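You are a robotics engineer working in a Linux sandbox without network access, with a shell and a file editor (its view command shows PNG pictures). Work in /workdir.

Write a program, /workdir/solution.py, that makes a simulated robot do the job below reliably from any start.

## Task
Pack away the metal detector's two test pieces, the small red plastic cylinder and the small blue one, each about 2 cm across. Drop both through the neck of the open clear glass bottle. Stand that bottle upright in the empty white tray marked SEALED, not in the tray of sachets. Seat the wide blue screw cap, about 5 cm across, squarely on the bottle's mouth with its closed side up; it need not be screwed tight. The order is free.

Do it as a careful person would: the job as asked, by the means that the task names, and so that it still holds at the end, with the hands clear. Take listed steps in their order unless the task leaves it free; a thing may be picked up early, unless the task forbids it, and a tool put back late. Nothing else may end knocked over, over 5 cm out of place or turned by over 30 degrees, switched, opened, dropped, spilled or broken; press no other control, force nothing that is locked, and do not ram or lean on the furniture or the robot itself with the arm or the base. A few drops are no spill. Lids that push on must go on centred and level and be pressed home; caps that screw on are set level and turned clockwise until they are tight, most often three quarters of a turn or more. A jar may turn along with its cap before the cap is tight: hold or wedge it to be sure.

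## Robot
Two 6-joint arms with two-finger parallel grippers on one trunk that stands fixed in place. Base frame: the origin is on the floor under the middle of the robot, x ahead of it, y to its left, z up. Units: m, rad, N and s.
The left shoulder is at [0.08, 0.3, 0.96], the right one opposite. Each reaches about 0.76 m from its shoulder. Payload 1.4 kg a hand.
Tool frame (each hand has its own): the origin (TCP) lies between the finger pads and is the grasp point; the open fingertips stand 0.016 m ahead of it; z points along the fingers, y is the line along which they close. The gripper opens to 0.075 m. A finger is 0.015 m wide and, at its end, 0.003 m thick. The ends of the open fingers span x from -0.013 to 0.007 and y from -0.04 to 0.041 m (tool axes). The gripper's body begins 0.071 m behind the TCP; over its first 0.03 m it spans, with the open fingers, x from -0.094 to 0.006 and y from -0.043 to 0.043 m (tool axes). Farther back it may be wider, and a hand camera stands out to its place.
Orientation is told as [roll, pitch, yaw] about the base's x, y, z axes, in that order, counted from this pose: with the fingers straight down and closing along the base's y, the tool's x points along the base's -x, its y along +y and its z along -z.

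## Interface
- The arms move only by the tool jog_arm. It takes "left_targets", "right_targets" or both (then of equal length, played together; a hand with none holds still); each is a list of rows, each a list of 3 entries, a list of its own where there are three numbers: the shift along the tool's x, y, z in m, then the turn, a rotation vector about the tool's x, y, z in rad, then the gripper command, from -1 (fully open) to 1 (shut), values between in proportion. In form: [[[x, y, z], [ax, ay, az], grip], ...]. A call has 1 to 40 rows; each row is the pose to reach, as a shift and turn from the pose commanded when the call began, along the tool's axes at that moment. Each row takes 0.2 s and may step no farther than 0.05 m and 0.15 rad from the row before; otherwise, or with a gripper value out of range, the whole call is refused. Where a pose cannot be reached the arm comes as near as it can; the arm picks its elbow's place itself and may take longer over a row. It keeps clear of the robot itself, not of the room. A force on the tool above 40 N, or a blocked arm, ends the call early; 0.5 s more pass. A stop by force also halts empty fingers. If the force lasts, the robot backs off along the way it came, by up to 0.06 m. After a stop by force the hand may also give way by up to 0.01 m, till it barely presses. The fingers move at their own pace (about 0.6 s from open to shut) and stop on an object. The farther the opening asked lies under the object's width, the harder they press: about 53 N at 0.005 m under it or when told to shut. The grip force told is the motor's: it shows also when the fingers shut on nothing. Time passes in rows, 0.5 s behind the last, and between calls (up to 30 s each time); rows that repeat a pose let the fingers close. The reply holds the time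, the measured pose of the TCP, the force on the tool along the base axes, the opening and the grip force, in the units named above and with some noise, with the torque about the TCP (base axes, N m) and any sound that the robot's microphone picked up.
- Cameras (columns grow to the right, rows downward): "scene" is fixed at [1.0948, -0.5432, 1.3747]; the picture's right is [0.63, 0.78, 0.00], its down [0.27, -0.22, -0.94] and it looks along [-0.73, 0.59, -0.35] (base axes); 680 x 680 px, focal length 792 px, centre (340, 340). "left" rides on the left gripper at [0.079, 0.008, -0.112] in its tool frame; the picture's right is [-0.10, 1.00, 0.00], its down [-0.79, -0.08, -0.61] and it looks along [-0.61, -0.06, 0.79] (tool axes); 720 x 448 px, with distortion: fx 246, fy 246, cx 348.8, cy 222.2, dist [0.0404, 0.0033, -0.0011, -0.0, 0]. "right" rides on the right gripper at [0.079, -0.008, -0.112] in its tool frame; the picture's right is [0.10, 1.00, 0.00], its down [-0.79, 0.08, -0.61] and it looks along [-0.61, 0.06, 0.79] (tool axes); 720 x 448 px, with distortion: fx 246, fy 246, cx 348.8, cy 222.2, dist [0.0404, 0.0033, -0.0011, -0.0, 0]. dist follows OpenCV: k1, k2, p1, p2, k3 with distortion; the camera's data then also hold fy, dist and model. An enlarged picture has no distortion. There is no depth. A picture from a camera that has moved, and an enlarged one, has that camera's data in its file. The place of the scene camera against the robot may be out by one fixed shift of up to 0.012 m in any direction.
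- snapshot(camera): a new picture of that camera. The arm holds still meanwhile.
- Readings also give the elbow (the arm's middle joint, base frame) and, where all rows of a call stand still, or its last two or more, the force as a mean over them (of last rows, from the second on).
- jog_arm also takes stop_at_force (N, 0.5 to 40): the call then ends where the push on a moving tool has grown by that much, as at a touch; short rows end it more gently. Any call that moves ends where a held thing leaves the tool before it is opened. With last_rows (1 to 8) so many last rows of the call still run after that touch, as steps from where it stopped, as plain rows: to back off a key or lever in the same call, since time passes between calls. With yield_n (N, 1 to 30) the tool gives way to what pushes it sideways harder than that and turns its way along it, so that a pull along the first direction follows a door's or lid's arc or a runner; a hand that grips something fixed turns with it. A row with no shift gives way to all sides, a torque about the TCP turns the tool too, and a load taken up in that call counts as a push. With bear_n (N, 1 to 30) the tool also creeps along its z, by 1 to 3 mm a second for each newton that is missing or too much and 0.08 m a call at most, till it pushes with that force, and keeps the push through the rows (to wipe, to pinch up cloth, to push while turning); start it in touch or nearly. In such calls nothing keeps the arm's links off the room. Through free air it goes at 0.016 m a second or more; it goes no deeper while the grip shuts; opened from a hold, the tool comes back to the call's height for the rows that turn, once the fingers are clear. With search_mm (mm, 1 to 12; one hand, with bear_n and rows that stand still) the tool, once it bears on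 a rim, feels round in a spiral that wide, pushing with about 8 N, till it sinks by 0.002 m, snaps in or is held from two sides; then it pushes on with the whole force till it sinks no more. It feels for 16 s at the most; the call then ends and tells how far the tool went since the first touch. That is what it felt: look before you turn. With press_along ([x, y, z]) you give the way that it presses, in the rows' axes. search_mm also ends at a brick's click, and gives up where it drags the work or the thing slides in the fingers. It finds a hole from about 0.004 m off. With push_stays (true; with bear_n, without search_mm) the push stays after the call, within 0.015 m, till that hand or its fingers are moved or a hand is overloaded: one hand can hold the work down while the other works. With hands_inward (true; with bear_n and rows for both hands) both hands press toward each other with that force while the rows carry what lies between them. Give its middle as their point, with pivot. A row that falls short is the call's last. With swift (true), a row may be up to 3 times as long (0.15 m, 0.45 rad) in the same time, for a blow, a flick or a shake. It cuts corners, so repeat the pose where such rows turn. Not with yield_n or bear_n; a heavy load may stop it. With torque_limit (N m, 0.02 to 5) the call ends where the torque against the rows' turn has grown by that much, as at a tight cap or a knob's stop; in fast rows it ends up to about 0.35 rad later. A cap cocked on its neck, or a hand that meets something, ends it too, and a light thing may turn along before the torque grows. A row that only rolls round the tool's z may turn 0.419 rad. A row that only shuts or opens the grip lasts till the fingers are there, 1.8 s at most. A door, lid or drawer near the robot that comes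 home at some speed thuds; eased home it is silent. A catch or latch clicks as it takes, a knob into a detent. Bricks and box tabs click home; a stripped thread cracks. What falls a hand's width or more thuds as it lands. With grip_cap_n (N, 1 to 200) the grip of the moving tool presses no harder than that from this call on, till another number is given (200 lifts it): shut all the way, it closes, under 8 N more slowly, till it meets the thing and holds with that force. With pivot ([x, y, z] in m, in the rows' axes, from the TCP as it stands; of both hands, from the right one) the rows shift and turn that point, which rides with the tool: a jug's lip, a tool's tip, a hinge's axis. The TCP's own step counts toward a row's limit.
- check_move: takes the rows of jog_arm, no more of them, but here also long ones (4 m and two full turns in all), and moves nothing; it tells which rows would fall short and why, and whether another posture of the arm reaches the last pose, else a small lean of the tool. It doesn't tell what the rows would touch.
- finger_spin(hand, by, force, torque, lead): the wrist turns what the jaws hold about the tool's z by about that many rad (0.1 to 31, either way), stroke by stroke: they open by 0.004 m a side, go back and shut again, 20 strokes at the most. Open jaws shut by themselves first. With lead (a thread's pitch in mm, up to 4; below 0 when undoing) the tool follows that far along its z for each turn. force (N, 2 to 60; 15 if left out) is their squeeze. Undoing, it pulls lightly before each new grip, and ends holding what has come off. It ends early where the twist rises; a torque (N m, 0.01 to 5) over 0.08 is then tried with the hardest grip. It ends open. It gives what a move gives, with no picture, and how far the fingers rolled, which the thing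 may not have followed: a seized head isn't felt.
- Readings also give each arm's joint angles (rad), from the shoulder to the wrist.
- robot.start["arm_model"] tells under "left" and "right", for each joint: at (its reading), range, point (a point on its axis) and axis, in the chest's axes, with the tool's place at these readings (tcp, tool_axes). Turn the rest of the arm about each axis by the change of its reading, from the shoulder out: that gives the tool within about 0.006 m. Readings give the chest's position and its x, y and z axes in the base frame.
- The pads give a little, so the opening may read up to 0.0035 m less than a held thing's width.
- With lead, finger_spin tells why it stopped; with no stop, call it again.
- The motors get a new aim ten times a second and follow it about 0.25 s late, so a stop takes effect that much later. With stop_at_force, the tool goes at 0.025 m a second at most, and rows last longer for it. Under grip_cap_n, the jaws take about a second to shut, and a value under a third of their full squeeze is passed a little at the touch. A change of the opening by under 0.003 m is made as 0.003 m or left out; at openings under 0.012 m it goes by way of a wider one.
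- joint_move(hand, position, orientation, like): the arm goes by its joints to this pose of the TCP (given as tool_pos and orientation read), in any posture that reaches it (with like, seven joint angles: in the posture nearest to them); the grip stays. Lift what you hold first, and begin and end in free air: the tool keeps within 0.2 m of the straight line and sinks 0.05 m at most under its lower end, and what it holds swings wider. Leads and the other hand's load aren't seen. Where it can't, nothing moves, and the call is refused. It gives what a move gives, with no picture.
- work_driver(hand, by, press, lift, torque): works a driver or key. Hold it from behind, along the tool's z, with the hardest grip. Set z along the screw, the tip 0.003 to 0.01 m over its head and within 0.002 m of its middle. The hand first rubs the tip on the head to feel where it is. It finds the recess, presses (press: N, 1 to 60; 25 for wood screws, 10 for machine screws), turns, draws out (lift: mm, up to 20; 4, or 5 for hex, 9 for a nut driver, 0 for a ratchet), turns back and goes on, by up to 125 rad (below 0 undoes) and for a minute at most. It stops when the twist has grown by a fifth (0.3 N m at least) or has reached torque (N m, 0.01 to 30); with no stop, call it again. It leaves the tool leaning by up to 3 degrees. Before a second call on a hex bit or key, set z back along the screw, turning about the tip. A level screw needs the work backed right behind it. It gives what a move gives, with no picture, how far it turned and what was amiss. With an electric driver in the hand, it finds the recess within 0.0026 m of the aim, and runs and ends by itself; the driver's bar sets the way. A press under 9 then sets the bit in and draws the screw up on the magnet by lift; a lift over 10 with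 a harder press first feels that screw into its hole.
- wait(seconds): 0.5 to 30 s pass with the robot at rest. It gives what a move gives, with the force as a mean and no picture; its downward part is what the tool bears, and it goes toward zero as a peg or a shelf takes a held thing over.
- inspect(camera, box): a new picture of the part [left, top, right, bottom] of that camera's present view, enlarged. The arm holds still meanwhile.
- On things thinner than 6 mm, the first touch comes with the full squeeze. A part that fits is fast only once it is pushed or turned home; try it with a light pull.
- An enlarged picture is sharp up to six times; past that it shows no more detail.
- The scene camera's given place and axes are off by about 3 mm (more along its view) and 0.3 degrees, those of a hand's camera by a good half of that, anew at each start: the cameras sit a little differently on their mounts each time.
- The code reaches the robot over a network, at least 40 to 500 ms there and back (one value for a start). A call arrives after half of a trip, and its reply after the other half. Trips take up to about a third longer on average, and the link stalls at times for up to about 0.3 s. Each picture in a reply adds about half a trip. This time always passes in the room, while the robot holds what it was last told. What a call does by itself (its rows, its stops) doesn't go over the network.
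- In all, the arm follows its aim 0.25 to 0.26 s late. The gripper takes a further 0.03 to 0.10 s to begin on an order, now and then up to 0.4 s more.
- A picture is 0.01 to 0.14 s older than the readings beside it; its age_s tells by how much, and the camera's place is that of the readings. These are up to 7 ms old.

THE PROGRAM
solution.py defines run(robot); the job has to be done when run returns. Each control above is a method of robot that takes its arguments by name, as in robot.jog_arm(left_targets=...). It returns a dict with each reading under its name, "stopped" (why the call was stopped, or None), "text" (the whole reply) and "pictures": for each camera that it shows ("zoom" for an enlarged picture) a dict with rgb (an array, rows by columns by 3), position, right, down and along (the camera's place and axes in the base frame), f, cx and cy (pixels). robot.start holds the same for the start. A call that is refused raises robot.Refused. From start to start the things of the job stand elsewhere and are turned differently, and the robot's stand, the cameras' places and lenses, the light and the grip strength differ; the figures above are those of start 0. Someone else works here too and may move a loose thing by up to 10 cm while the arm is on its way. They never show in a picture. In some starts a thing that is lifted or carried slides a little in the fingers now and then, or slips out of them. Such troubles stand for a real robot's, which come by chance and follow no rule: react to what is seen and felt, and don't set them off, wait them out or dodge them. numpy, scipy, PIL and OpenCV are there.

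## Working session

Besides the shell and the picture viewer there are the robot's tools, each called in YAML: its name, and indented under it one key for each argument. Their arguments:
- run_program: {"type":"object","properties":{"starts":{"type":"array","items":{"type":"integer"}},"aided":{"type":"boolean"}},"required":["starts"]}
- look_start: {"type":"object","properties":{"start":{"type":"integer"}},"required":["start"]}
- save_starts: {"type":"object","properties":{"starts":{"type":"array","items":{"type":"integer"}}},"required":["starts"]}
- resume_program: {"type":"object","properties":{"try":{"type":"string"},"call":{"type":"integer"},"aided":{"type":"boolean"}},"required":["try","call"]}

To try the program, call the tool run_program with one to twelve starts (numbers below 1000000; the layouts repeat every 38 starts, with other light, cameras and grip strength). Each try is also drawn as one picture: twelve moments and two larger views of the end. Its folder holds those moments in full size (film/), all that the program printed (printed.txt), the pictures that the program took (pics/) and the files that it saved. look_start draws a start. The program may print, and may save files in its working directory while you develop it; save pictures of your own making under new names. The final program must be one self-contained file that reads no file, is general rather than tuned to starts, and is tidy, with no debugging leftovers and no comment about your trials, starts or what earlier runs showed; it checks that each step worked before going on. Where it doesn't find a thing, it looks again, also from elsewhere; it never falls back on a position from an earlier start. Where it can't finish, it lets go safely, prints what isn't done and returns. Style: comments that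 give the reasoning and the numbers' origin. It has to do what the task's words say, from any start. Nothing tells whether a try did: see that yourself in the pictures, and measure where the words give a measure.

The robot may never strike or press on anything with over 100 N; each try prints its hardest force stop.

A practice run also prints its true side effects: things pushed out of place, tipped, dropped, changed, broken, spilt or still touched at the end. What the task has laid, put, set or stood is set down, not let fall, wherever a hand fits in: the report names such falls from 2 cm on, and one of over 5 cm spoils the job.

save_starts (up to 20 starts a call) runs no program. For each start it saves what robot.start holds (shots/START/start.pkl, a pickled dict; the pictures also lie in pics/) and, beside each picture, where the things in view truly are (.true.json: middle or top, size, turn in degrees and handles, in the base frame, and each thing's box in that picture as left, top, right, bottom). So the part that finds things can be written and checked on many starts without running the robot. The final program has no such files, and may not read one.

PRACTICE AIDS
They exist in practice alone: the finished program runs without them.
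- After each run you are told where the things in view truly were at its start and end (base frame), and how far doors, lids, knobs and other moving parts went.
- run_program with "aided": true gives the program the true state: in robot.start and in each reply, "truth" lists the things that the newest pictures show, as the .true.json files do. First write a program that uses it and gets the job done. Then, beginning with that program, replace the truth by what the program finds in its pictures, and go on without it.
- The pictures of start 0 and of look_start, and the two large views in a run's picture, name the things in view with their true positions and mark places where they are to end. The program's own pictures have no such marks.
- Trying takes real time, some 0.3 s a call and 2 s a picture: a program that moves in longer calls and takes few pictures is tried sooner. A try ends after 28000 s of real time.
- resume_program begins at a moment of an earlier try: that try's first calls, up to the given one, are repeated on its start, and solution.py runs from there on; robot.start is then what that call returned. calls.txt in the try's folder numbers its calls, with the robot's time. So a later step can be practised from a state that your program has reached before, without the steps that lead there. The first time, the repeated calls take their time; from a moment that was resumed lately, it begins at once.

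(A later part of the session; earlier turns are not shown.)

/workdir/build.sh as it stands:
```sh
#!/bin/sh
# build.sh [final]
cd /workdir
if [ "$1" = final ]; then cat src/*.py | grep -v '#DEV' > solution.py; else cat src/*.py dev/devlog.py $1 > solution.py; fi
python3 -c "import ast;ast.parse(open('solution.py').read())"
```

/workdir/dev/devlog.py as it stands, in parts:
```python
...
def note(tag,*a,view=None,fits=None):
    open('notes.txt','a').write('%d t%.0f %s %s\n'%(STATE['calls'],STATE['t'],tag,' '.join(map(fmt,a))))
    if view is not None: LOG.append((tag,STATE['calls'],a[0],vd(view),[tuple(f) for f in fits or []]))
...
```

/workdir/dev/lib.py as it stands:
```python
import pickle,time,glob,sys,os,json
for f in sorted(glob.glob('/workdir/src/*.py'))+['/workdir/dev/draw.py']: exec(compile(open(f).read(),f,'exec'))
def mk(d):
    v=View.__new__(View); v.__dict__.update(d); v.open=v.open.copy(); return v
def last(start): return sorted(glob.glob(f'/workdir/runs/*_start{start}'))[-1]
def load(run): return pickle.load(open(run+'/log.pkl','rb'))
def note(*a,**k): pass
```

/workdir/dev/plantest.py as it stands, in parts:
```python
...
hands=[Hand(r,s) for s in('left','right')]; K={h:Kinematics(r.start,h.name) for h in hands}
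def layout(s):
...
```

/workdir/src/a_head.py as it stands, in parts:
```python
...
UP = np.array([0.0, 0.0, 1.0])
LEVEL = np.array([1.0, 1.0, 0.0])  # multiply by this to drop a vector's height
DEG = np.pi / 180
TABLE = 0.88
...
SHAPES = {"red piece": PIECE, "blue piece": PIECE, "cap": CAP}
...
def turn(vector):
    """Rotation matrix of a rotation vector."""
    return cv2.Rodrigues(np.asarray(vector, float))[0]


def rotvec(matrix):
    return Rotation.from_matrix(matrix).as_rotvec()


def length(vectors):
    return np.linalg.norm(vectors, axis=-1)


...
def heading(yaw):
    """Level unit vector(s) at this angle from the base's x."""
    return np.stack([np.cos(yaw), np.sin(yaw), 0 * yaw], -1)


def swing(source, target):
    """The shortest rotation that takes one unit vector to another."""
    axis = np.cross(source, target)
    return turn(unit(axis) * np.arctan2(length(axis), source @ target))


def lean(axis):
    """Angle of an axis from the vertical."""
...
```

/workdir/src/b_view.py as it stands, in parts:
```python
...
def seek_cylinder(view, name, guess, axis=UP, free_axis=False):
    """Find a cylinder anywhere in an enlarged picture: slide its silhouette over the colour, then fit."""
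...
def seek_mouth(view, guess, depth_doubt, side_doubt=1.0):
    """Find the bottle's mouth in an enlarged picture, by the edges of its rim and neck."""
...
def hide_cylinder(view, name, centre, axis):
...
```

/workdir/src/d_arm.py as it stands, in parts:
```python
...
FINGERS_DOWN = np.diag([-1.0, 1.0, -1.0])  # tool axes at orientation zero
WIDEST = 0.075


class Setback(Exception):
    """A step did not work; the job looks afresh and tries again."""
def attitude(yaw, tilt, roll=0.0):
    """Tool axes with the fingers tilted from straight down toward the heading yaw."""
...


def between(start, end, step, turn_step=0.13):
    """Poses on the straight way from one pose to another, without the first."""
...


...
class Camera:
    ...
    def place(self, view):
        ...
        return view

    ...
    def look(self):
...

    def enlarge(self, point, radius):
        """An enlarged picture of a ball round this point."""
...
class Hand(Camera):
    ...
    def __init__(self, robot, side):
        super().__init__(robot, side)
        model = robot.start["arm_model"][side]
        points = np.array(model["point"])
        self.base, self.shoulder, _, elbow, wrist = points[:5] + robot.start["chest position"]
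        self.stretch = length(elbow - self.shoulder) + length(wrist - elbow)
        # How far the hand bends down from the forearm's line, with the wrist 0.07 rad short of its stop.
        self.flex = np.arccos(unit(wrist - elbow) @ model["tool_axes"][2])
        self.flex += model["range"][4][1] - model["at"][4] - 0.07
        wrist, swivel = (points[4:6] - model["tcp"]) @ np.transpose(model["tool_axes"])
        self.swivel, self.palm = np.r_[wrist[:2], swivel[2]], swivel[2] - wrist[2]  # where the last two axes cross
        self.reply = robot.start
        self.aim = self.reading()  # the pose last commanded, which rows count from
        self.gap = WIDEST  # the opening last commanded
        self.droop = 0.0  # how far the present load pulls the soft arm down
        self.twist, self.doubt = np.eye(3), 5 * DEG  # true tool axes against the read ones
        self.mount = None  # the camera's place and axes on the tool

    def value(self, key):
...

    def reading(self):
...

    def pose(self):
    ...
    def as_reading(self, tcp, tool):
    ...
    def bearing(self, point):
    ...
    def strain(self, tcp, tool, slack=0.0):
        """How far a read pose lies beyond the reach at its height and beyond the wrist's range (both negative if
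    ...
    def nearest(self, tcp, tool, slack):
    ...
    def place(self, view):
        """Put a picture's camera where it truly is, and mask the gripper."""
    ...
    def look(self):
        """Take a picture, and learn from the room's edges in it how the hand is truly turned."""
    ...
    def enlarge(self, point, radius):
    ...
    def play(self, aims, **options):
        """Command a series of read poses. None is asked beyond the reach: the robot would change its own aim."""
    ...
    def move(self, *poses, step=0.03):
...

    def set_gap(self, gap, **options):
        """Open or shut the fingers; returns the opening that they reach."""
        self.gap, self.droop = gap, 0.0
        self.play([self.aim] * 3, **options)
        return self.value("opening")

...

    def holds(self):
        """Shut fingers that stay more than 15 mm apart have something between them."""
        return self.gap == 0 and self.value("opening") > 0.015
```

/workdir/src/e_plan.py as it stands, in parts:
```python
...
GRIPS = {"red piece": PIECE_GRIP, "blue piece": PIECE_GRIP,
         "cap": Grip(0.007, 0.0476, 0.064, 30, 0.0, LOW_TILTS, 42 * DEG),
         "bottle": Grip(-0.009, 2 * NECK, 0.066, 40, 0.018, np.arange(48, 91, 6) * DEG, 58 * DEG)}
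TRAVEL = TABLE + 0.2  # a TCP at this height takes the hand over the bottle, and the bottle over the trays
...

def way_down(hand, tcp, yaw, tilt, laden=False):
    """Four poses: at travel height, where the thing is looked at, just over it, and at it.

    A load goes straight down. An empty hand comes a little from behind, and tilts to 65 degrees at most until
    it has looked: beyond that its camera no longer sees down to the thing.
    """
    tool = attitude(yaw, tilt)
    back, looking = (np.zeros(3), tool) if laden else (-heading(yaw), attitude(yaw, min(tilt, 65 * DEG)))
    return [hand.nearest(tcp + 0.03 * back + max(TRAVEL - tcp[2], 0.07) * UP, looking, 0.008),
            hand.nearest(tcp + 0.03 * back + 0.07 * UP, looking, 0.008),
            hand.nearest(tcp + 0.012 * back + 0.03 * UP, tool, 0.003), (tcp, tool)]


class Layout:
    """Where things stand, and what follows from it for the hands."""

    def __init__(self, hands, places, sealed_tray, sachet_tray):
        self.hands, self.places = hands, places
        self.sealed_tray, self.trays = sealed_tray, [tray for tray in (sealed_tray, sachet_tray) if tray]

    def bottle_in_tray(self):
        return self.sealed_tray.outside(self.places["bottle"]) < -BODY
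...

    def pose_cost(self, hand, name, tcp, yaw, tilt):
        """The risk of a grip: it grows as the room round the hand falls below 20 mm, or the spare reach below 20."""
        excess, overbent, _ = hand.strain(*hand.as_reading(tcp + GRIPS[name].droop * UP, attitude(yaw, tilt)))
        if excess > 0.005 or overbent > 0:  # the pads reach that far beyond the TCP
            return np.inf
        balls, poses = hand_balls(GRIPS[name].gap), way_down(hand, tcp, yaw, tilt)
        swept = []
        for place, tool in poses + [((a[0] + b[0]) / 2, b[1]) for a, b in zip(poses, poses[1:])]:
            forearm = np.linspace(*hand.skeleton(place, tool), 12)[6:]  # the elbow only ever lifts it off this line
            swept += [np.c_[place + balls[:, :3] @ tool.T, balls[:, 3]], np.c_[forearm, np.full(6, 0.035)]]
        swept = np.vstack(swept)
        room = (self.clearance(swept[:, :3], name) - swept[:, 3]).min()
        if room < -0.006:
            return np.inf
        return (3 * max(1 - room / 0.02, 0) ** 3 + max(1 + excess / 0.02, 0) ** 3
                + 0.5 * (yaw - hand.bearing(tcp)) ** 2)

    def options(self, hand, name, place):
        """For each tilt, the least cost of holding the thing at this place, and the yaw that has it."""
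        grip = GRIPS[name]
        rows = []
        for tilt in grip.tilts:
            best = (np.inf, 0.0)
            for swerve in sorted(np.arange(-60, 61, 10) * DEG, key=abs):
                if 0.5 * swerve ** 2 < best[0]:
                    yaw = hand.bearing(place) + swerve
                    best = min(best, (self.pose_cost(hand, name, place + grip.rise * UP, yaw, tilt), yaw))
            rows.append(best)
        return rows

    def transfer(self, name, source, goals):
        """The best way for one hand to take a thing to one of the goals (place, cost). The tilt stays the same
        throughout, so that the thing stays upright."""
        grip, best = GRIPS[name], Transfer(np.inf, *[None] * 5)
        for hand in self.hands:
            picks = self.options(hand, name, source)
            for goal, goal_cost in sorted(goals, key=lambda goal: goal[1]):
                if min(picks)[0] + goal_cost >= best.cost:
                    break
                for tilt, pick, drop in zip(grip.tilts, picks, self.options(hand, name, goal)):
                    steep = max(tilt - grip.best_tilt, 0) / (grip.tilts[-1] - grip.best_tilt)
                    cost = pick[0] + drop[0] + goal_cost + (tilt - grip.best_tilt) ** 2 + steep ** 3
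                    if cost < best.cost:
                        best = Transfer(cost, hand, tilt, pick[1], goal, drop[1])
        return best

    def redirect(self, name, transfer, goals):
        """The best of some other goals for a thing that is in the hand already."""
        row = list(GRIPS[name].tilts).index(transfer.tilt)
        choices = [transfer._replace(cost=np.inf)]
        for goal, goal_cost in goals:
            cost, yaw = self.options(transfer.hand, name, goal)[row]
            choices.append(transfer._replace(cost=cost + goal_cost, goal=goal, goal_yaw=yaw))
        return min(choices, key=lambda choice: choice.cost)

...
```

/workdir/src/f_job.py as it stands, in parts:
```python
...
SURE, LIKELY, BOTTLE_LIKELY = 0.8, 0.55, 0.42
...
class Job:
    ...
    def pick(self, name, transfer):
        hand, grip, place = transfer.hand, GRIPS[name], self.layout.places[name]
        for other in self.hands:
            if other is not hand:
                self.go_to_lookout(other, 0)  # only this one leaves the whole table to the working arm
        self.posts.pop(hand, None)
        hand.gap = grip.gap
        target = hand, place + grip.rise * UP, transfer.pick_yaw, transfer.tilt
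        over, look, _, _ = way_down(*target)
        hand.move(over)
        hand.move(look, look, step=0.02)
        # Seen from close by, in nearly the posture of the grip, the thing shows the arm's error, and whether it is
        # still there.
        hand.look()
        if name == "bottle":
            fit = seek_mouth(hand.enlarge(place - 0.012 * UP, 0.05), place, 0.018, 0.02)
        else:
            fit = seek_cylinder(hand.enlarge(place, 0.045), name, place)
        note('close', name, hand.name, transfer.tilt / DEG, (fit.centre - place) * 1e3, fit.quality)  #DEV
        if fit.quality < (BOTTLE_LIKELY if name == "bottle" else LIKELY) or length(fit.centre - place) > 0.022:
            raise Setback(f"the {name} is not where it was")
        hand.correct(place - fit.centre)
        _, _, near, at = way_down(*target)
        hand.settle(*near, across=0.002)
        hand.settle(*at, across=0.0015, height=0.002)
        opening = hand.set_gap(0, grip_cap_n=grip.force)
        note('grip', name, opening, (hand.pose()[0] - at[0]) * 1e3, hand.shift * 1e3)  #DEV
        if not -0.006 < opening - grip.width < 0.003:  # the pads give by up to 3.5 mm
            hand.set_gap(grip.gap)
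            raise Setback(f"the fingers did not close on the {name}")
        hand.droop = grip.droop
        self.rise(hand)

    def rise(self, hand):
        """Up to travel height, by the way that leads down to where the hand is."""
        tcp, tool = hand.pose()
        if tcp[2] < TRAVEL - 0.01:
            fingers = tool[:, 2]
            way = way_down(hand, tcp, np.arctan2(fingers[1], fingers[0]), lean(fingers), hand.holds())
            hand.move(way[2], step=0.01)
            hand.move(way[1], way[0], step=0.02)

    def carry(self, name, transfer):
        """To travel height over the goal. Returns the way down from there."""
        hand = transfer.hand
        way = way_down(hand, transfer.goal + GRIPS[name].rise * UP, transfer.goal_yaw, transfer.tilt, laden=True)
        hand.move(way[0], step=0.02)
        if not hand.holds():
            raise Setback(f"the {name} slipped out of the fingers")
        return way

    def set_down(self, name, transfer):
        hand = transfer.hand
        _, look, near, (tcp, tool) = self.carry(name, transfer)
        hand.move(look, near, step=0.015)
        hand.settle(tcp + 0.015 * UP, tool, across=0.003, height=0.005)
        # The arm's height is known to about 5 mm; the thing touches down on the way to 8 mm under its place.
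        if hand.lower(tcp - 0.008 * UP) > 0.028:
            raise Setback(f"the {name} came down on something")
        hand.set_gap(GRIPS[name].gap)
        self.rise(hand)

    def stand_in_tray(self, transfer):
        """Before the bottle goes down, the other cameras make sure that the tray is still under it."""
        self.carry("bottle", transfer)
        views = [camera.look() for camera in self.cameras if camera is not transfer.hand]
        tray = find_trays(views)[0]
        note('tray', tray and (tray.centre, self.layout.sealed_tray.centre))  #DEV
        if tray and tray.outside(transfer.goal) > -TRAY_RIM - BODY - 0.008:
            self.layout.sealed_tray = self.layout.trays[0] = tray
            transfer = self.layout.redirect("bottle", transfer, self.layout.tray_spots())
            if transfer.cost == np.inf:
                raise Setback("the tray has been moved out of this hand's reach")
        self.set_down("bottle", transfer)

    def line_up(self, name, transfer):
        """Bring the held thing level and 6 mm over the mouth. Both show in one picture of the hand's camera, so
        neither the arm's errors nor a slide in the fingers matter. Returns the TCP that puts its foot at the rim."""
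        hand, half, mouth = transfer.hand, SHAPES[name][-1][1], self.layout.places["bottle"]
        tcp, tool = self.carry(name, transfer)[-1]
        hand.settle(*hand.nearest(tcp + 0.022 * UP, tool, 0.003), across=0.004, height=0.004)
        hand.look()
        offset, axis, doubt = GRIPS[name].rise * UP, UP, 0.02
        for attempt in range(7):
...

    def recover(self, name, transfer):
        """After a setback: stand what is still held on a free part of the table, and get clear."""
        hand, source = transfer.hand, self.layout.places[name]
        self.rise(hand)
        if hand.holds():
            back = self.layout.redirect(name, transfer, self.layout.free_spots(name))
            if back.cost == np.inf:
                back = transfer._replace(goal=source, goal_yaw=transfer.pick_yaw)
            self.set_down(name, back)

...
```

View /workdir/dev/v.jpg

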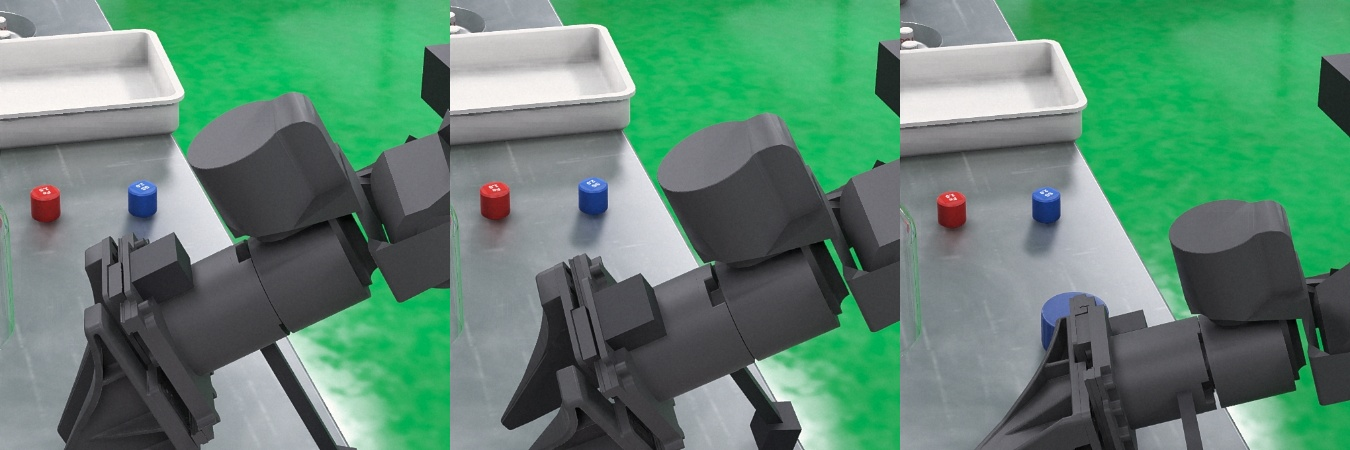

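```bash
cd /workdir && python3 - <<'E'
import sys; sys.path.insert(0,'dev')
from plantest import *
h=hands[0]; print(h.stretch,h.swivel,h.palm,h.flex)
for roll in (0,15,25,35):
  for z in (.019,.024,.028,.031):
    best=None
    for t in np.arange(45,75,.25):
        tool=attitude(0,t*DEG,-roll*DEG); p=np.array([.76,.3,TABLE+z])
        if (p+tool@[.079,.008,-.112])[2]<TABLE+.017: break
        r=.7-h.strain(p,tool)[0]; tip=tool@[.003,0,.016]
        best=(t,round(r,4),round(r+tip[0],4),round(z+tip[2],4))
    print(roll,z,best)
for t in (20,35,42,47,51,54): print(t,.7-h.strain(np.array([.76,.3,TABLE+.019]),attitude(0,t*DEG))[0],.7-h.strain(np.array([.76,.3,1.05]),attitude(0,t*DEG))[0])
E
python3 -c "
import json,glob
for f in glob.glob('/workdir/shots/19/pics/*scene*true.json'):
    for t in json.load(open(f)):
        if t['name'] in('test piece','lab bottle','cap','tray','status sign'): print(t)"
```

```text
0.5161298210798211 [-0.044  -0.0005 -0.1663] 0.07400694000000005 1.7063368400293755
0 0.019 (np.float64(55.5), np.float64(0.6972), np.float64(0.7087), np.float64(0.0075))
0 0.024 (np.float64(57.5), np.float64(0.7033), np.float64(0.7152), np.float64(0.0129))
0 0.028 (np.float64(59.25), np.float64(0.7087), np.float64(0.7209), np.float64(0.0172))
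0 0.031 (np.float64(60.5), np.float64(0.7124), np.float64(0.7248), np.float64(0.0205))
15 0.019 (np.float64(55.75), np.float64(0.699), np.float64(0.7106), np.float64(0.0076))
15 0.024 (np.float64(57.75), np.float64(0.7051), np.float64(0.7171), np.float64(0.013))
15 0.028 (np.float64(59.5), np.float64(0.7104), np.float64(0.7227), np.float64(0.0174))
15 0.031 (np.float64(60.75), np.float64(0.714), np.float64(0.7266), np.float64(0.0207))
25 0.019 (np.float64(57.0), np.float64(0.7052), np.float64(0.7171), np.float64(0.008))
25 0.024 (np.float64(59.0), np.float64(0.7111), np.float64(0.7234), np.float64(0.0134))
25 0.028 (np.float64(60.75), np.float64(0.7162), np.float64(0.7288), np.float64(0.0178))
25 0.031 (np.float64(62.0), np.float64(0.7197), np.float64(0.7325), np.float64(0.0211))
35 0.019 (np.float64(59.0), np.float64(0.7143), np.float64(0.7268), np.float64(0.0087))
35 0.024 (np.float64(61.25), np.float64(0.7207), np.float64(0.7336), np.float64(0.0141))
35 0.028 (np.float64(63.0), np.float64(0.7255), np.float64(0.7386), np.float64(0.0185))
35 0.031 (np.float64(64.25), np.float64(0.7288), np.float64(0.7421), np.float64(0.0218))
20 0.544706288269103 0.4570570975023912
35 0.6122291116827653 0.5329634888313097
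42 0.6429349420626125 0.569576197415832
47 0.6639760892616275 0.5954267016978775
51 0.6800638236507498 0.6156503065865828
54 0.6916043239172824 0.6304342190498919Traceback (most recent call last):
  File "<string>", line 5, in <module>
    if t['name'] in('test piece','lab bottle','cap','tray','status sign'): print(t)
       ~^^^^^^^^
TypeError: string indices must be integers, not 'str'
```

```bash
cd /workdir && python3 - <<'E'
def sub(p,a,b,new):
    s=open(p).read(); i=s.index(a); j=s.index(b,i); open(p,'w').write(s[:i]+new+s[j:])
def rep(p,a,b):
    s=open(p).read(); assert s.count(a)==1,(a,s.count(a)); open(p,'w').write(s.replace(a,b))
open('dev/ed.py','w').write('''def sub(p,a,b,new):
    p='/workdir/src/'+p+'.py'; s=open(p).read(); i=s.index(a); j=s.index(b,i) if b else len(s); open(p,'w').write(s[:i]+new+s[j:])
def rep(p,a,b):
    p='/workdir/src/'+p+'.py'; s=open(p).read(); assert s.count(a)==1,(a,s.count(a)); open(p,'w').write(s.replace(a,b))
''')
exec(open('dev/ed.py').read())
sub('d_arm','    def set_gap','    def holds','''    def come_down(self, aim):
        """Run up to an aim from the side and from above. Coming the same way each time, the joints' friction and
        backlash leave the same lag, to about half a millimetre."""
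        tcp, tool = aim
        top = tcp + 0.03 * UP
        way = [self.aim, (self.aim[0] * LEVEL + top * UP, self.aim[1]),
               (top + 0.012 * heading(self.bearing(tcp) + np.pi / 2), tool), (tcp + 0.02 * UP, tool), aim]
        self.play([pose for start, end in zip(way, way[1:]) for pose in between(start, end, 0.007)])

    def set_gap(self, gap, **options):
        """Open or shut the fingers; returns the opening that they reach."""
        self.gap, self.droop = gap, 0.0
        self.play([self.aim] * 3, **options)
        return self.value("opening")

    def lower(self, depth):
        """Sink by this much in short steps, or until something bears the load. Returns the depth that is left.

        The force reading is too rough for a light touch. A touch shows in the soft arm staying behind its aim:
        the droop goes as the weight is taken over, and 8 mm more press with a few newtons.
        """
        floor, lags = self.reading()[0][2] - depth, []
        for _ in range(30):
            left = self.reading()[0][2] - floor
            lags.append(self.reading()[0][2] - self.aim[0][2])
            pressed = lags[-1] - min(lags) - self.droop
            if left < 0.0015 or (pressed > 0.008 and lags[-1] - lags[-2] > 0.0025):
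                break
            self.play([(self.aim[0] - min(left, 0.005) * UP, self.aim[1])])
        note('lower', np.round(np.array(lags) * 1e3, 1), left * 1e3)  #DEV
        if pressed > 0.006:  # take the pressure off, or the hand would dive as it opens
            self.play([(self.aim[0] + (pressed - 0.004) * UP, self.aim[1])])
        return left

''')
rep('d_arm','''        self.twist, self.doubt = np.eye(3), 5 * DEG''','''        self.load = np.zeros(3)  # where the held thing sits, from the TCP in tool axes
        self.twist, self.doubt = np.eye(3), 5 * DEG''')
sub('e_plan','def way_down','class Layout','''def grip_point(name, place, tilt):
    """The TCP for holding a thing at this place. A far tilted hand grips higher up: its camera hangs under it,
    touches the table 13 mm over it, and is to keep 4 mm off."""
    lowest = TABLE + 0.017 - (attitude(0, tilt) @ CAMERA)[2]
    return np.r_[place[:2], max(place[2] + GRIPS[name].rise, lowest)]


def way_down(hand, tcp, yaw, tilt, laden=False):
    """Four poses: at travel height, where the thing is looked at, just over it, and at it.

    A load goes straight down. An empty hand comes a little from behind, and tilts to 65 degrees at most until
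    it has looked: beyond that its camera no longer sees down to the thing.
    """
    tool = attitude(yaw, tilt)
    back, looking = (np.zeros(3), tool) if laden else (-heading(yaw), attitude(yaw, min(tilt, 65 * DEG)))
    return [hand.nearest(tcp + 0.03 * back + max(TRAVEL - tcp[2], 0.07) * UP, looking, 0.008),
            hand.nearest(tcp + 0.03 * back + 0.07 * UP, looking, 0.008),
            hand.nearest(tcp + 0.012 * back + 0.03 * UP, tool, 0.003), (tcp, tool)]


''')
rep('d_arm','WIDEST = 0.075\n','WIDEST = 0.075\nCAMERA = np.array([0.079, 0.0, -0.112])  # on the tool\n')
sub('e_plan','    def pose_cost','        balls, poses','''    def pose_cost(self, hand, name, tcp, yaw, tilt, laden):
        """The risk of a grip: it grows as the room round the hand falls below 20 mm, or the spare reach below 20.

        The fingertips can take a thing 13 mm beyond the TCP. With a load, the hand needs reach left to correct by.
        """
        aim = hand.as_reading(tcp + laden * GRIPS[name].droop * UP, attitude(yaw, tilt))
        excess, overbent, _ = hand.strain(*aim)
        excess += 0.015 * laden
        if excess > 0.013 or overbent > 0:
            return np.inf
''')
rep('e_plan','way_down(hand, tcp, yaw, tilt)\n','way_down(hand, tcp, yaw, tilt)\n')
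sub('e_plan','    def options','    def transfer','''    def options(self, hand, name, place, laden):
        """For each tilt, the least cost of holding the thing at this place, and the yaw that has it."""
        rows = []
        for tilt in GRIPS[name].tilts:
            best, tcp = (np.inf, 0.0), grip_point(name, place, tilt)
            for swerve in sorted(np.arange(-60, 61, 10) * DEG, key=abs):
                if 0.5 * swerve ** 2 < best[0]:
                    yaw = hand.bearing(place) + swerve
                    best = min(best, (self.pose_cost(hand, name, tcp, yaw, tilt, laden), yaw))
            rows.append(best)
        return rows

''')
rep('e_plan','self.options(hand, name, source)','self.options(hand, name, source, False)')
rep('e_plan','self.options(hand, name, goal)','self.options(hand, name, goal, True)')
rep('e_plan','self.options(transfer.hand, name, goal)','self.options(transfer.hand, name, goal, True)')
rep('e_plan','40, 0.018,','40, 0.025,')
rep('f_job','target = hand, place + grip.rise * UP,','target = hand, grip_point(name, place, transfer.tilt),')
rep('f_job','''        hand.droop = grip.droop
''','''        tcp, tool = hand.pose()
        hand.droop, hand.load = grip.droop, (place - tcp) @ tool * [1, 0, 1]  # the fingers centre it
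''')
sub('f_job','    def carry','    def stand_in_tray','''    def carry(self, name, transfer):
        """To travel height over the goal. Returns the way down from there."""
        hand, facing = transfer.hand, (transfer.goal_yaw, transfer.tilt)
        way = way_down(hand, transfer.goal - attitude(*facing) @ hand.load, *facing, laden=True)
        if hand.holds():
            hand.move(way[0], step=0.02)
        if not hand.holds():
            raise Setback(f"the {name} slipped out of the fingers")
        return way

    def set_down(self, name, transfer):
        hand = transfer.hand
        _, look, near, (tcp, tool) = self.carry(name, transfer)
        hand.move(look, near, (tcp + 0.022 * UP, tool), step=0.01)
        # The arm's height is known to about 5 mm; the thing touches down on the way to 8 mm under its place.
        if hand.lower(hand.pose()[0][2] - tcp[2] + 0.008) > 0.028:
            raise Setback(f"the {name} came down on something")
        hand.set_gap(GRIPS[name].gap)
        self.rise(hand)

''')
sub('f_job','    def line_up','    def recover','''    def sight_together(self, name, hand, mouth, doubt):
        """The held thing and the mouth in one picture of the hand's camera. Between the two, neither the arm's
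        errors nor a slide in the fingers matter."""
        tcp, tool = hand.pose()
        if not hand.holds():
            raise Setback(f"the {name} slipped out of the fingers")
        view = hand.enlarge((tcp + mouth) / 2 - 0.005 * UP, 0.04 + doubt)
        view.open[:] = True  # the thing hangs out of the fingers toward the camera
        held = seek_cylinder(view, name, tcp + tool @ hand.load, free_axis=True)
        hide_cylinder(view, name, held.centre, held.axis)
        rim = seek_mouth(view, mouth, 0.8 * doubt, doubt)
        note('both', name, (held.centre - SHAPES[name][-1][1] * held.axis - rim.centre) @ turn([0, 0, hand.bearing(tcp)]) * 1e3, held.axis[:2], held.quality, rim.quality, (rim.centre - mouth) * 1e3, (held.centre - tcp) @ tool * 1e3, view=view, fits=(held, rim))  #DEV
        if held.quality < LIKELY or length(held.centre - tcp) > 0.03:
            raise Setback(f"cannot make out the {name} in the fingers")
        if rim.quality < BOTTLE_LIKELY - 0.07:  # part of the rim is hidden
            raise Setback("the bottle is not where it was")
        hand.load = (held.centre - tcp) @ tool
        return held, rim.centre

    def line_up(self, name, transfer, tolerance):
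        """Bring the held thing level and just over the mouth, and yield its foot's height over the rim.

        Asked again, it lifts the thing and lines it up anew, a little farther or nearer: the distance along the
        line of sight is what a picture tells least well, to about a millimetre.
        """
        hand, mouth = transfer.hand, self.layout.places["bottle"]
        tcp, tool = self.carry(name, transfer)[-1]
        aim, axes = hand.as_reading(tcp + 0.022 * UP, tool)
        hand.come_down((aim, axes))
        hand.look()
        nudges = [0.006 * UP + 0.001 * k * heading(transfer.goal_yaw) for k in (0, 0, 1, -1, 2, -2)]
        for attempt in range(20):
            held, mouth = self.sight_together(name, hand, mouth, 0.008 if attempt else 0.02)
            foot = held.centre - SHAPES[name][-1][1] * held.axis
            miss = foot - mouth - nudges[0]
            if length(miss[:2]) < tolerance and miss[2] < 0.004 and lean(held.axis) < 4 * DEG:
                yield (foot - mouth)[2]
                nudges.pop(0)
                if not nudges:
                    raise Setback(f"the {name} catches on the rim")
                miss = foot - mouth - nudges[0]
            if lean(held.axis) > 1.5 * DEG:
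                righting, lever = swing(held.axis, UP), foot - hand.pose()[0]
                aim, axes = aim + lever - righting @ lever, righting @ axes
            # Of a miss under 1.5 mm, about half is the arm's scatter, which is not to be chased.
            aim = aim - miss + np.clip(miss / 2, -0.00075, 0.00075) * (length(miss) < 0.004)
            hand.come_down((aim, axes))
        raise Setback(f"cannot line the {name} up with the mouth")

    def drop_in(self, name, transfer):
        """A piece has 3.5 mm of play in the neck. It is let go with its foot at the rim: the fingers don't fit in."""
        hand = transfer.hand
        hand.lower(next(self.line_up(name, transfer, 0.0012)))
        self.released.add(name)
        hand.set_gap(GRIPS[name].width + 0.01)
        self.rise(hand)

    def seat_cap(self, transfer):
        """The cap has 1.5 mm of play on the neck, and is home with its foot 16 mm under the rim. If it stops more
        than half of that short, it is lifted off again."""
        hand = transfer.hand
        for height in self.line_up("cap", transfer, 0.0008):
            if hand.lower(height + 0.016) < 0.008:
                break
        self.released.add("cap")
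        hand.set_gap(GRIPS["cap"].gap)
        self.rise(hand)

''')
E
./build.sh
cat > dev/show.sh <<'E'
#!/bin/sh
# show.sh run-prefix pattern
for d in /workdir/runs/$1*; do echo "== $(basename $d)"; grep -v '^[0-9]* t[0-9]* \.' $d/notes.txt | grep -E "${2:-.}" | cut -c1-${3:-170}; done
E
chmod +x dev/show.sh
```

```text
(no output)
```

run_program:
  starts: [0,19,16,10]
  aided: true

```text
start 0: the program ran to its end; ended at 272 s after 216 calls; force stops 0; side effects: none; picture: runs/021_start0/film.png
truly, at the start (base frame, m): test piece middle [0.497, 0.08, 0.891], turned 21.0 degrees; lab bottle middle [0.671, 0.116, 0.948], turned -23.0 degrees; test piece middle [0.584, 0.028, 0.891], turned 2.0 degrees; tray middle [0.498, -0.136, 0.9], turned -160.0 degrees; cap middle [0.48, 0.224, 0.893], turned 90.0 degrees; powder sachet middle [0.479, 0.346, 0.888], turned 89.0 degrees; powder sachet middle [0.477, 0.417, 0.888], turned 88.0 degrees; powder sachet middle [0.477, 0.417, 0.896], turned 87.0 degrees; powder sachet middle [0.477, 0.484, 0.888], turned 93.0 degrees; powder sachet middle [0.477, 0.484, 0.896], turned 90.0 degrees; desiccant canister middle [0.529, -0.431, 0.894], turned 80.0 degrees; tray middle [0.52, 0.45, 0.895], turned -90.0 degrees; powder sachet middle [0.564, 0.346, 0.896], turned 92.0 degrees; desiccant canister middle [0.528, -0.472, 0.894], turned -72.0 degrees; desiccant dish middle [0.55, -0.45, 0.891], turned 90.0 degrees; powder sachet middle [0.565, 0.415, 0.888], turned 89.0 degrees
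truly, at the end (base frame, m): lab bottle middle [0.498, -0.137, 0.952], turned -51.0 degrees; tray middle [0.498, -0.136, 0.9], turned -160.0 degrees; cap middle [0.498, -0.137, 1.017], turned 60.0 degrees
truly, parts that move: metal detector reject flap turns from 0 (shut) to 50 (open) degrees: -0 at the start, -0 to -0 on the way, -0 at the end; tag printer print key slides from 0 (shut) to 3 (open) mm: -0 at the start, -0 to -0 on the way, -0 at the end; metal detector main switch turns from 0 (shut) to 90 (open) degrees: 0 at the start, 0 to 0 on the way, 0 at the end
Done.

start 19: the program ran to its end; ended at 185 s after 153 calls; force stops 0; side effects: lab bottle/cap lies loose on lab bottle, it isn't pressed or screwed on; picture: runs/021_start19/film.png
truly, at the start (base frame, m): test piece middle [0.738, 0.077, 0.891], turned -84.0 degrees; lab bottle middle [0.749, 0.187, 0.948], turned 153.0 degrees; test piece middle [0.587, 0.214, 0.891], turned -48.0 degrees; tray middle [0.674, -0.087, 0.9], turned -114.0 degrees; cap middle [0.63, 0.267, 0.893], turned 90.0 degrees; powder sachet middle [0.629, 0.396, 0.888], turned 89.0 degrees; powder sachet middle [0.627, 0.467, 0.888], turned 88.0 degrees; powder sachet middle [0.627, 0.467, 0.896], turned 87.0 degrees; desiccant canister middle [0.679, -0.381, 0.894], turned 80.0 degrees; desiccant canister middle [0.678, -0.422, 0.894], turned -72.0 degrees; desiccant dish middle [0.7, -0.4, 0.891], turned 90.0 degrees; powder sachet middle [0.627, 0.534, 0.888], turned 93.0 degrees; powder sachet middle [0.627, 0.534, 0.896], turned 90.0 degrees; powder sachet middle [0.714, 0.396, 0.896], turned 92.0 degrees; desiccant canister middle [0.721, -0.381, 0.894], turned 66.0 degrees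; tray middle [0.67, 0.5, 0.895], turned -90.0 degrees
truly, at the end (base frame, m): test piece middle [0.738, 0.077, 0.891], turned -84.0 degrees; lab bottle middle [0.633, -0.116, 0.952], turned 128.0 degrees; tray middle [0.674, -0.087, 0.9], turned -114.0 degrees; cap middle [0.63, 0.267, 0.893], turned 90.0 degrees
truly, parts that move: metal detector reject flap turns from 0 (shut) to 50 (open) degrees: -0 at the start, -0 to -0 on the way, -0 at the end; tag printer print key slides from 0 (shut) to 3 (open) mm: -0 at the start, -0 to -0 on the way, -0 at the end
Giving up: neither hand can get at the blue piece and take it to its place.
Not done: the blue piece is not in the bottle; the cap is not seated.

start 16: the program ran to its end; ended at 268 s after 235 calls; force stops 0; side effects: none; picture: runs/021_start16/film.png
truly, at the start (base frame, m): test piece middle [0.563, -0.007, 0.891], turned -157.0 degrees; lab bottle middle [0.764, -0.087, 0.948], turned -175.0 degrees; test piece middle [0.675, -0.007, 0.891], turned -140.0 degrees; tray middle [0.601, -0.256, 0.9], turned 87.0 degrees; cap middle [0.614, 0.1, 0.893], turned 90.0 degrees; powder sachet middle [0.579, 0.296, 0.888], turned 89.0 degrees; powder sachet middle [0.577, 0.367, 0.888], turned 88.0 degrees; powder sachet middle [0.577, 0.367, 0.896], turned 87.0 degrees; powder sachet middle [0.577, 0.434, 0.896], turned 90.0 degrees; tray middle [0.62, 0.4, 0.895], turned -90.0 degrees; powder sachet middle [0.664, 0.296, 0.888], turned 92.0 degrees; powder sachet middle [0.664, 0.296, 0.896], turned 92.0 degrees; powder sachet middle [0.576, 0.503, 0.888], turned 91.0 degrees; powder sachet middle [0.665, 0.365, 0.896], turned 90.0 degrees; desiccant canister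 middle [0.629, -0.481, 0.894], turned 80.0 degrees; powder sachet middle [0.664, 0.434, 0.896], turned 89.0 degrees
truly, at the end (base frame, m): lab bottle middle [0.6, -0.257, 0.952], turned 168.0 degrees; tray middle [0.601, -0.256, 0.9], turned 86.0 degrees; cap middle [0.6, -0.257, 1.017], turned 58.0 degrees
truly, parts that move: metal detector main switch turns from 0 (shut) to 90 (open) degrees: 0 at the start, 0 to 0 on the way, 0 at the end; metal detector reject flap turns from 0 (shut) to 50 (open) degrees: -0 at the start, -0 to -0 on the way, -0 at the end; metal detector reset button slides from 0 (shut) to 3 (open) mm: -0 at the start, -0 to -0 on the way, -0 at the end
Trying again: the fingers did not close on the bottle.
Done.

start 10: the program ran to its end; ended at 310 s after 197 calls; force stops 0; side effects: none; picture: runs/021_start10/film.png
truly, at the start (base frame, m): test piece middle [0.56, 0.066, 0.891], turned -64.0 degrees; lab bottle middle [0.736, 0.026, 0.948], turned -58.0 degrees; test piece middle [0.619, 0.05, 0.891], turned -92.0 degrees; tray middle [0.576, -0.194, 0.9], turned -1.0 degrees; cap middle [0.58, 0.151, 0.893], turned 90.0 degrees; powder sachet middle [0.579, 0.296, 0.888], turned 89.0 degrees; powder sachet middle [0.577, 0.367, 0.888], turned 88.0 degrees; powder sachet middle [0.577, 0.367, 0.896], turned 87.0 degrees; powder sachet middle [0.577, 0.434, 0.888], turned 93.0 degrees; powder sachet middle [0.577, 0.434, 0.896], turned 90.0 degrees; tray middle [0.62, 0.4, 0.895], turned -90.0 degrees; powder sachet middle [0.664, 0.296, 0.888], turned 92.0 degrees; powder sachet middle [0.664, 0.296, 0.896], turned 92.0 degrees; powder sachet middle [0.576, 0.503, 0.888], turned 91.0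 degrees; powder sachet middle [0.665, 0.365, 0.888], turned 89.0 degrees; powder sachet middle [0.665, 0.365, 0.896], turned 90.0 degrees
truly, at the end (base frame, m): lab bottle middle [0.558, -0.182, 0.952], turned -80.0 degrees; tray middle [0.576, -0.194, 0.9], turned -1.0 degrees; cap middle [0.558, -0.182, 1.017], turned 61.0 degrees
truly, parts that move: metal detector reject flap turns from 0 (shut) to 50 (open) degrees: -0 at the start, -0 to -0 on the way, -0 at the end; metal detector main switch turns from 0 (shut) to 90 (open) degrees: 0 at the start, 0 to 0 on the way, 0 at the end
Done.
```

```bash
cd /workdir && dev/show.sh 021_start16 'plan|close|grip|both|lower|setback|TEXT|TRUE lab' 130; dev/show.sh 021_start19 'survey|plan' 250;  dev/show.sh 021 'lower' 130
```

```text
== 021_start16
7 t15   TRUE lab bottle (0.764 -0.087 0.948) 0
22 t15 plan bottle True 0.752 [0.604,-0.26,1.02]
26 t30 close bottle right 84.000 [-4.1,2.1,1.6] 0.576
33 t40 grip bottle 0.0 [0.153,0.269,-1.161] [2.0,-1.9,1.6]
34 t42 setback the fingers did not close on the bottle
39 t50   TRUE lab bottle (0.729 -0.028 0.948) 0
54 t50 plan bottle True 0.384 [0.604,-0.26,1.02]
58 t64 close bottle right 78.000 [-1.5,3.3,1.3] 0.605
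67 t75 grip bottle 0.036 [-0.7,0.9,-1.9] [-0.8,-3.5,1.5]
71 t81   TRUE lab bottle (0.591 -0.258 1.016) 5
87 t98 lower [-18.0,-19.3,-18.4,-18.8,-18.9,-18.8,-16.7,-12.4,-7.8,-3.5,1.0,5.8,10.5,15.2] 5.204
94 t108   TRUE lab bottle (0.601 -0.257 0.952) 0
109 t108 plan blue piece True 0.125 [0.604,-0.257,1.039]
113 t123 close blue piece right 47.000 [-1.3,3.0,2.5] 0.905
119 t131 grip blue piece 0.0223 [1.8,0.1,1.8] [-0.7,-2.8,1.4]
125 t141 both blue piece [1.4,1.9,21.4] [0.008,-0.003] 0.914 0.691 [-2.3,-1.7,0.7] [8.2,0.0,4.9]
127 t145 both blue piece [-0.4,0.3,6.9] [-0.005,-0.009] 0.897 0.674 [0.104,0.169,0.208] [8.3,-0.1,4.6]
129 t147 lower [-7.4,-7.7,-7.2] 0.485
130 t149 TEXT (heard: thud)
151 t156 plan red piece True 0.722 [0.604,-0.26,1.039]
155 t171 close red piece right 54.000 [-0.3,6.4,3.5] 0.917
161 t180 grip red piece 0.0227 [3.5,1.6,-1.2] [-3.0,-5.8,1.7]
167 t189 both red piece [5.0,2.8,22.5] [-0.025,-0.002] 0.940 0.662 [-3.9,-2.5,0.8] [6.8,-0.4,-0.4]
169 t193 both red piece [-4.0,-0.3,7.5] [0.022,0.001] 0.894 0.592 [1.7,0.6,-0.5] [7.1,-0.1,-0.2]
171 t196 both red piece [0.2,0.6,7.6] [0.014,0.007] 0.907 0.615 [-0.263,-0.097,-0.086] [7.0,-0.1,-1.1]
172 t198 lower [-6.0,-7.5] 1.108
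173 t200 TEXT (heard: thud)
192 t207 plan cap True 0.956 [0.603,-0.261,1.041]
196 t223 close cap right 57.000 [-5.9,-1.1,7.2] 0.920
202 t230 grip cap 0.0457 [1.013,0.852,1.123] [1.291,-1.444,1.478]
208 t241 both cap [-1.7,-1.6,23.5] [0.009,-0.004] 0.866 0.637 [1.4,3.0,0.2] [8.0,-0.3,4.0]
210 t244 both cap [-1.4,-0.7,8.9] [0.007,-0.008] 0.881 0.607 [1.486,0.642,-0.674] [8.1,-0.1,3.9]
212 t248 both cap [-0.5,0.1,7.6] [0.001,-0.008] 0.806 0.566 [-0.24,-0.333,0.318] [8.1,-0.1,3.8]
217 t252 lower [-4.4,-3.8,-5.6,-4.9,-4.7,-4.8] -0.127
223 t261   TRUE lab bottle (0.600 -0.257 0.952) 0
== 021_start19
21 t16 survey 0 () red[0.589,0.21,0.891] blu[0.74,0.074,0.891] cap[0.637,0.263,0.893] bot[0.753,0.184,1.016] ([-0.007,-0.004,-0.002] [0.005,0.005,-0.004] [0.003,-0.003,-0.011])
21 t16 plan bottle True 2.352 [0.636,-0.124,1.02]
68 t71 survey 0 () red[0.589,0.211,0.891] blu[0.74,0.074,0.891] cap[0.636,0.263,0.893] bot[0.636,-0.119,1.02] ([-0.006,-0.005,-0.002] [0.004,0.006,-0.003] [0.004,-0.003,-0.01])
68 t71 plan red piece False 1.953 [0.589,0.075,0.891]
110 t125 survey 0 () red[0.596,0.078,0.891] blu[0.739,0.074,0.891] cap[0.636,0.263,0.893] bot[0.636,-0.119,1.02] ([-0.006,-0.004,-0.002] [0.003,0.006,-0.004] [0.006,-0.002,-0.01])
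110 t125 plan red piece True 0.456 [0.636,-0.119,1.039]
153 t177 survey 0 () blu[0.739,0.073,0.891] cap[0.636,0.265,0.893] bot[0.636,-0.12,1.02] ([-0.007,-0.003,0.001] [0.004,0.004,-0.0] [0.006,-0.002,-0.01])
153 t177 plan blue piece True inf None
== 021_start0
48 t59 lower [-29.8,-31.3,-31.2,-26.9,-22.2,-17.5,-13.0,-8.9,-4.0,0.3,4.7] 9.713
93 t114 lower [-4.4,-4.3] 0.080
141 t174 lower [-3.7,-3.5] 0.374
199 t257 lower [-1.7,-0.5,0.6,1.7,3.1,3.7] 0.558
== 021_start10
47 t76 lower [-39.6,-35.0,-30.4,-25.3,-20.4,-16.7,-11.4,-7.2,-2.2] 12.818
87 t140 lower [-6.1,-4.6] 1.426
134 t216 lower [-5.2,-3.1,-2.1] 1.000
181 t290 lower [-2.6,-2.6,-3.2,-2.7,-2.5,-1.0] 1.498
== 021_start16
87 t98 lower [-18.0,-19.3,-18.4,-18.8,-18.9,-18.8,-16.7,-12.4,-7.8,-3.5,1.0,5.8,10.5,15.2] 5.204
129 t147 lower [-7.4,-7.7,-7.2] 0.485
172 t198 lower [-6.0,-7.5] 1.108
217 t252 lower [-4.4,-3.8,-5.6,-4.9,-4.7,-4.8] -0.127
== 021_start19
49 t62 lower [-36.4,-32.6,-27.6,-23.8,-18.7,-14.6,-9.4,-4.5,-0.3] 14.704
91 t114 lower [7.9,9.2,7.3,8.0,7.0,8.0,9.1,14.3,19.0] 8.996
134 t169 lower [-11.2,-9.1,-9.6] -0.502
```

```bash
cd /workdir && python3 - <<'E'
import sys; sys.path.insert(0,'dev')
from plantest import *
L=layout(19); print(L.places)
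L.places={'blue piece':np.array([0.739,0.073,0.891]),'cap':np.array([0.636,0.265,0.893]),'bottle':np.array([0.636,-0.12,1.02])}
for sh in ([0,0,0],[-.007,-.003,.001]):
    hands[0].shift=np.array(sh)
    print(np.round(L.options(hands[0],'blue piece',L.places['blue piece'],False),2).tolist())
E
dev/show.sh 021_start19 'close|grip' 
```

```text
{'blue piece': array([0.738, 0.077, 0.891]), 'bottle': array([0.749, 0.187, 1.016]), 'red piece': array([0.587, 0.214, 0.891]), 'cap': array([0.63 , 0.267, 0.893])}
[[inf, -1.37], [inf, -1.37], [inf, -1.37], [inf, -1.37], [inf, -1.37], [inf, -1.37], [inf, -1.37], [inf, -1.37], [2.73, -0.32]]
[[inf, -1.37], [inf, -1.37], [inf, -1.37], [inf, -1.37], [inf, -1.37], [inf, -1.37], [inf, -1.37], [inf, -1.37], [inf, -1.37]]
== 021_start19
25 t31 close bottle left 84.000 [-7.0,0.3,-5.0] 0.699
34 t41 grip bottle 0.0359 [0.2,-1.7,0.5] [-0.2,-4.6,2.8]
72 t87 close red piece left 42.000 [-5.9,0.4,-4.5] 0.936
79 t96 grip red piece 0.0222 [-0.754,-0.644,-1.105] [-0.5,-5.5,2.4]
114 t140 close red piece right 54.000 [-1.0,10.8,4.1] 0.920
124 t151 grip red piece 0.023 [-0.6,-0.8,-4.0] [4.4,-4.8,-7.9]
```

```bash
cd /workdir && python3 - <<'E'
exec(open('dev/ed.py').read())
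rep('e_plan','''        aim = hand.as_reading(tcp + laden * GRIPS[name].droop * UP, attitude(yaw, tilt))
        excess, overbent, _ = hand.strain(*aim)
''','''        excess, overbent, _ = hand.strain(tcp + laden * GRIPS[name].droop / 2 * UP, attitude(yaw, tilt))
''')
rep('e_plan','40, 0.025,','40, 0.036,')
rep('f_job','        hand.gap = grip.gap\n','        hand.gap, hand.shift = grip.gap, np.zeros(3)  # the shift found at the lookout holds only in that posture\n')
rep('f_job',"(fit.centre - place) * 1e3, fit.quality)  #DEV","(fit.centre - place) * 1e3, fit.quality, 'twist', rotvec(old) / DEG, rotvec(hand.twist) / DEG)  #DEV")
rep('f_job',"        self.posts.pop(hand, None)\n","        self.posts.pop(hand, None)\n        old = hand.twist  #DEV\n")
sub('d_arm','        The force reading is too rough','    def holds','''        The force reading is too rough for a light touch. A touch shows in the soft arm staying behind its aim:
        first the droop goes, as the weight is taken over, and then it presses with a few newtons.
        """
        floor, lags = self.reading()[0][2] - depth, []
        for _ in range(30):
            left = self.reading()[0][2] - floor
            lags.append(self.reading()[0][2] - self.aim[0][2])
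            if left < 0.0015 or (lags[-1] > max(min(lags) + 0.008, -0.004) and lags[-1] - lags[-2] > 0.0025):
                break
            self.play([(self.aim[0] - min(left + 0.001, 0.005) * UP, self.aim[1])])
        note('lower', np.round(np.array(lags) * 1e3, 1), left * 1e3)  #DEV
        pressed = lags[-1] - max(min(lags), -0.004)
        if pressed > 0.006:  # take the pressure off, or the hand would dive as it opens
            self.play([(self.aim[0] + (pressed - 0.004) * UP, self.aim[1])])
        return left

''')
E
./build.sh
```

```text
(no output)
```

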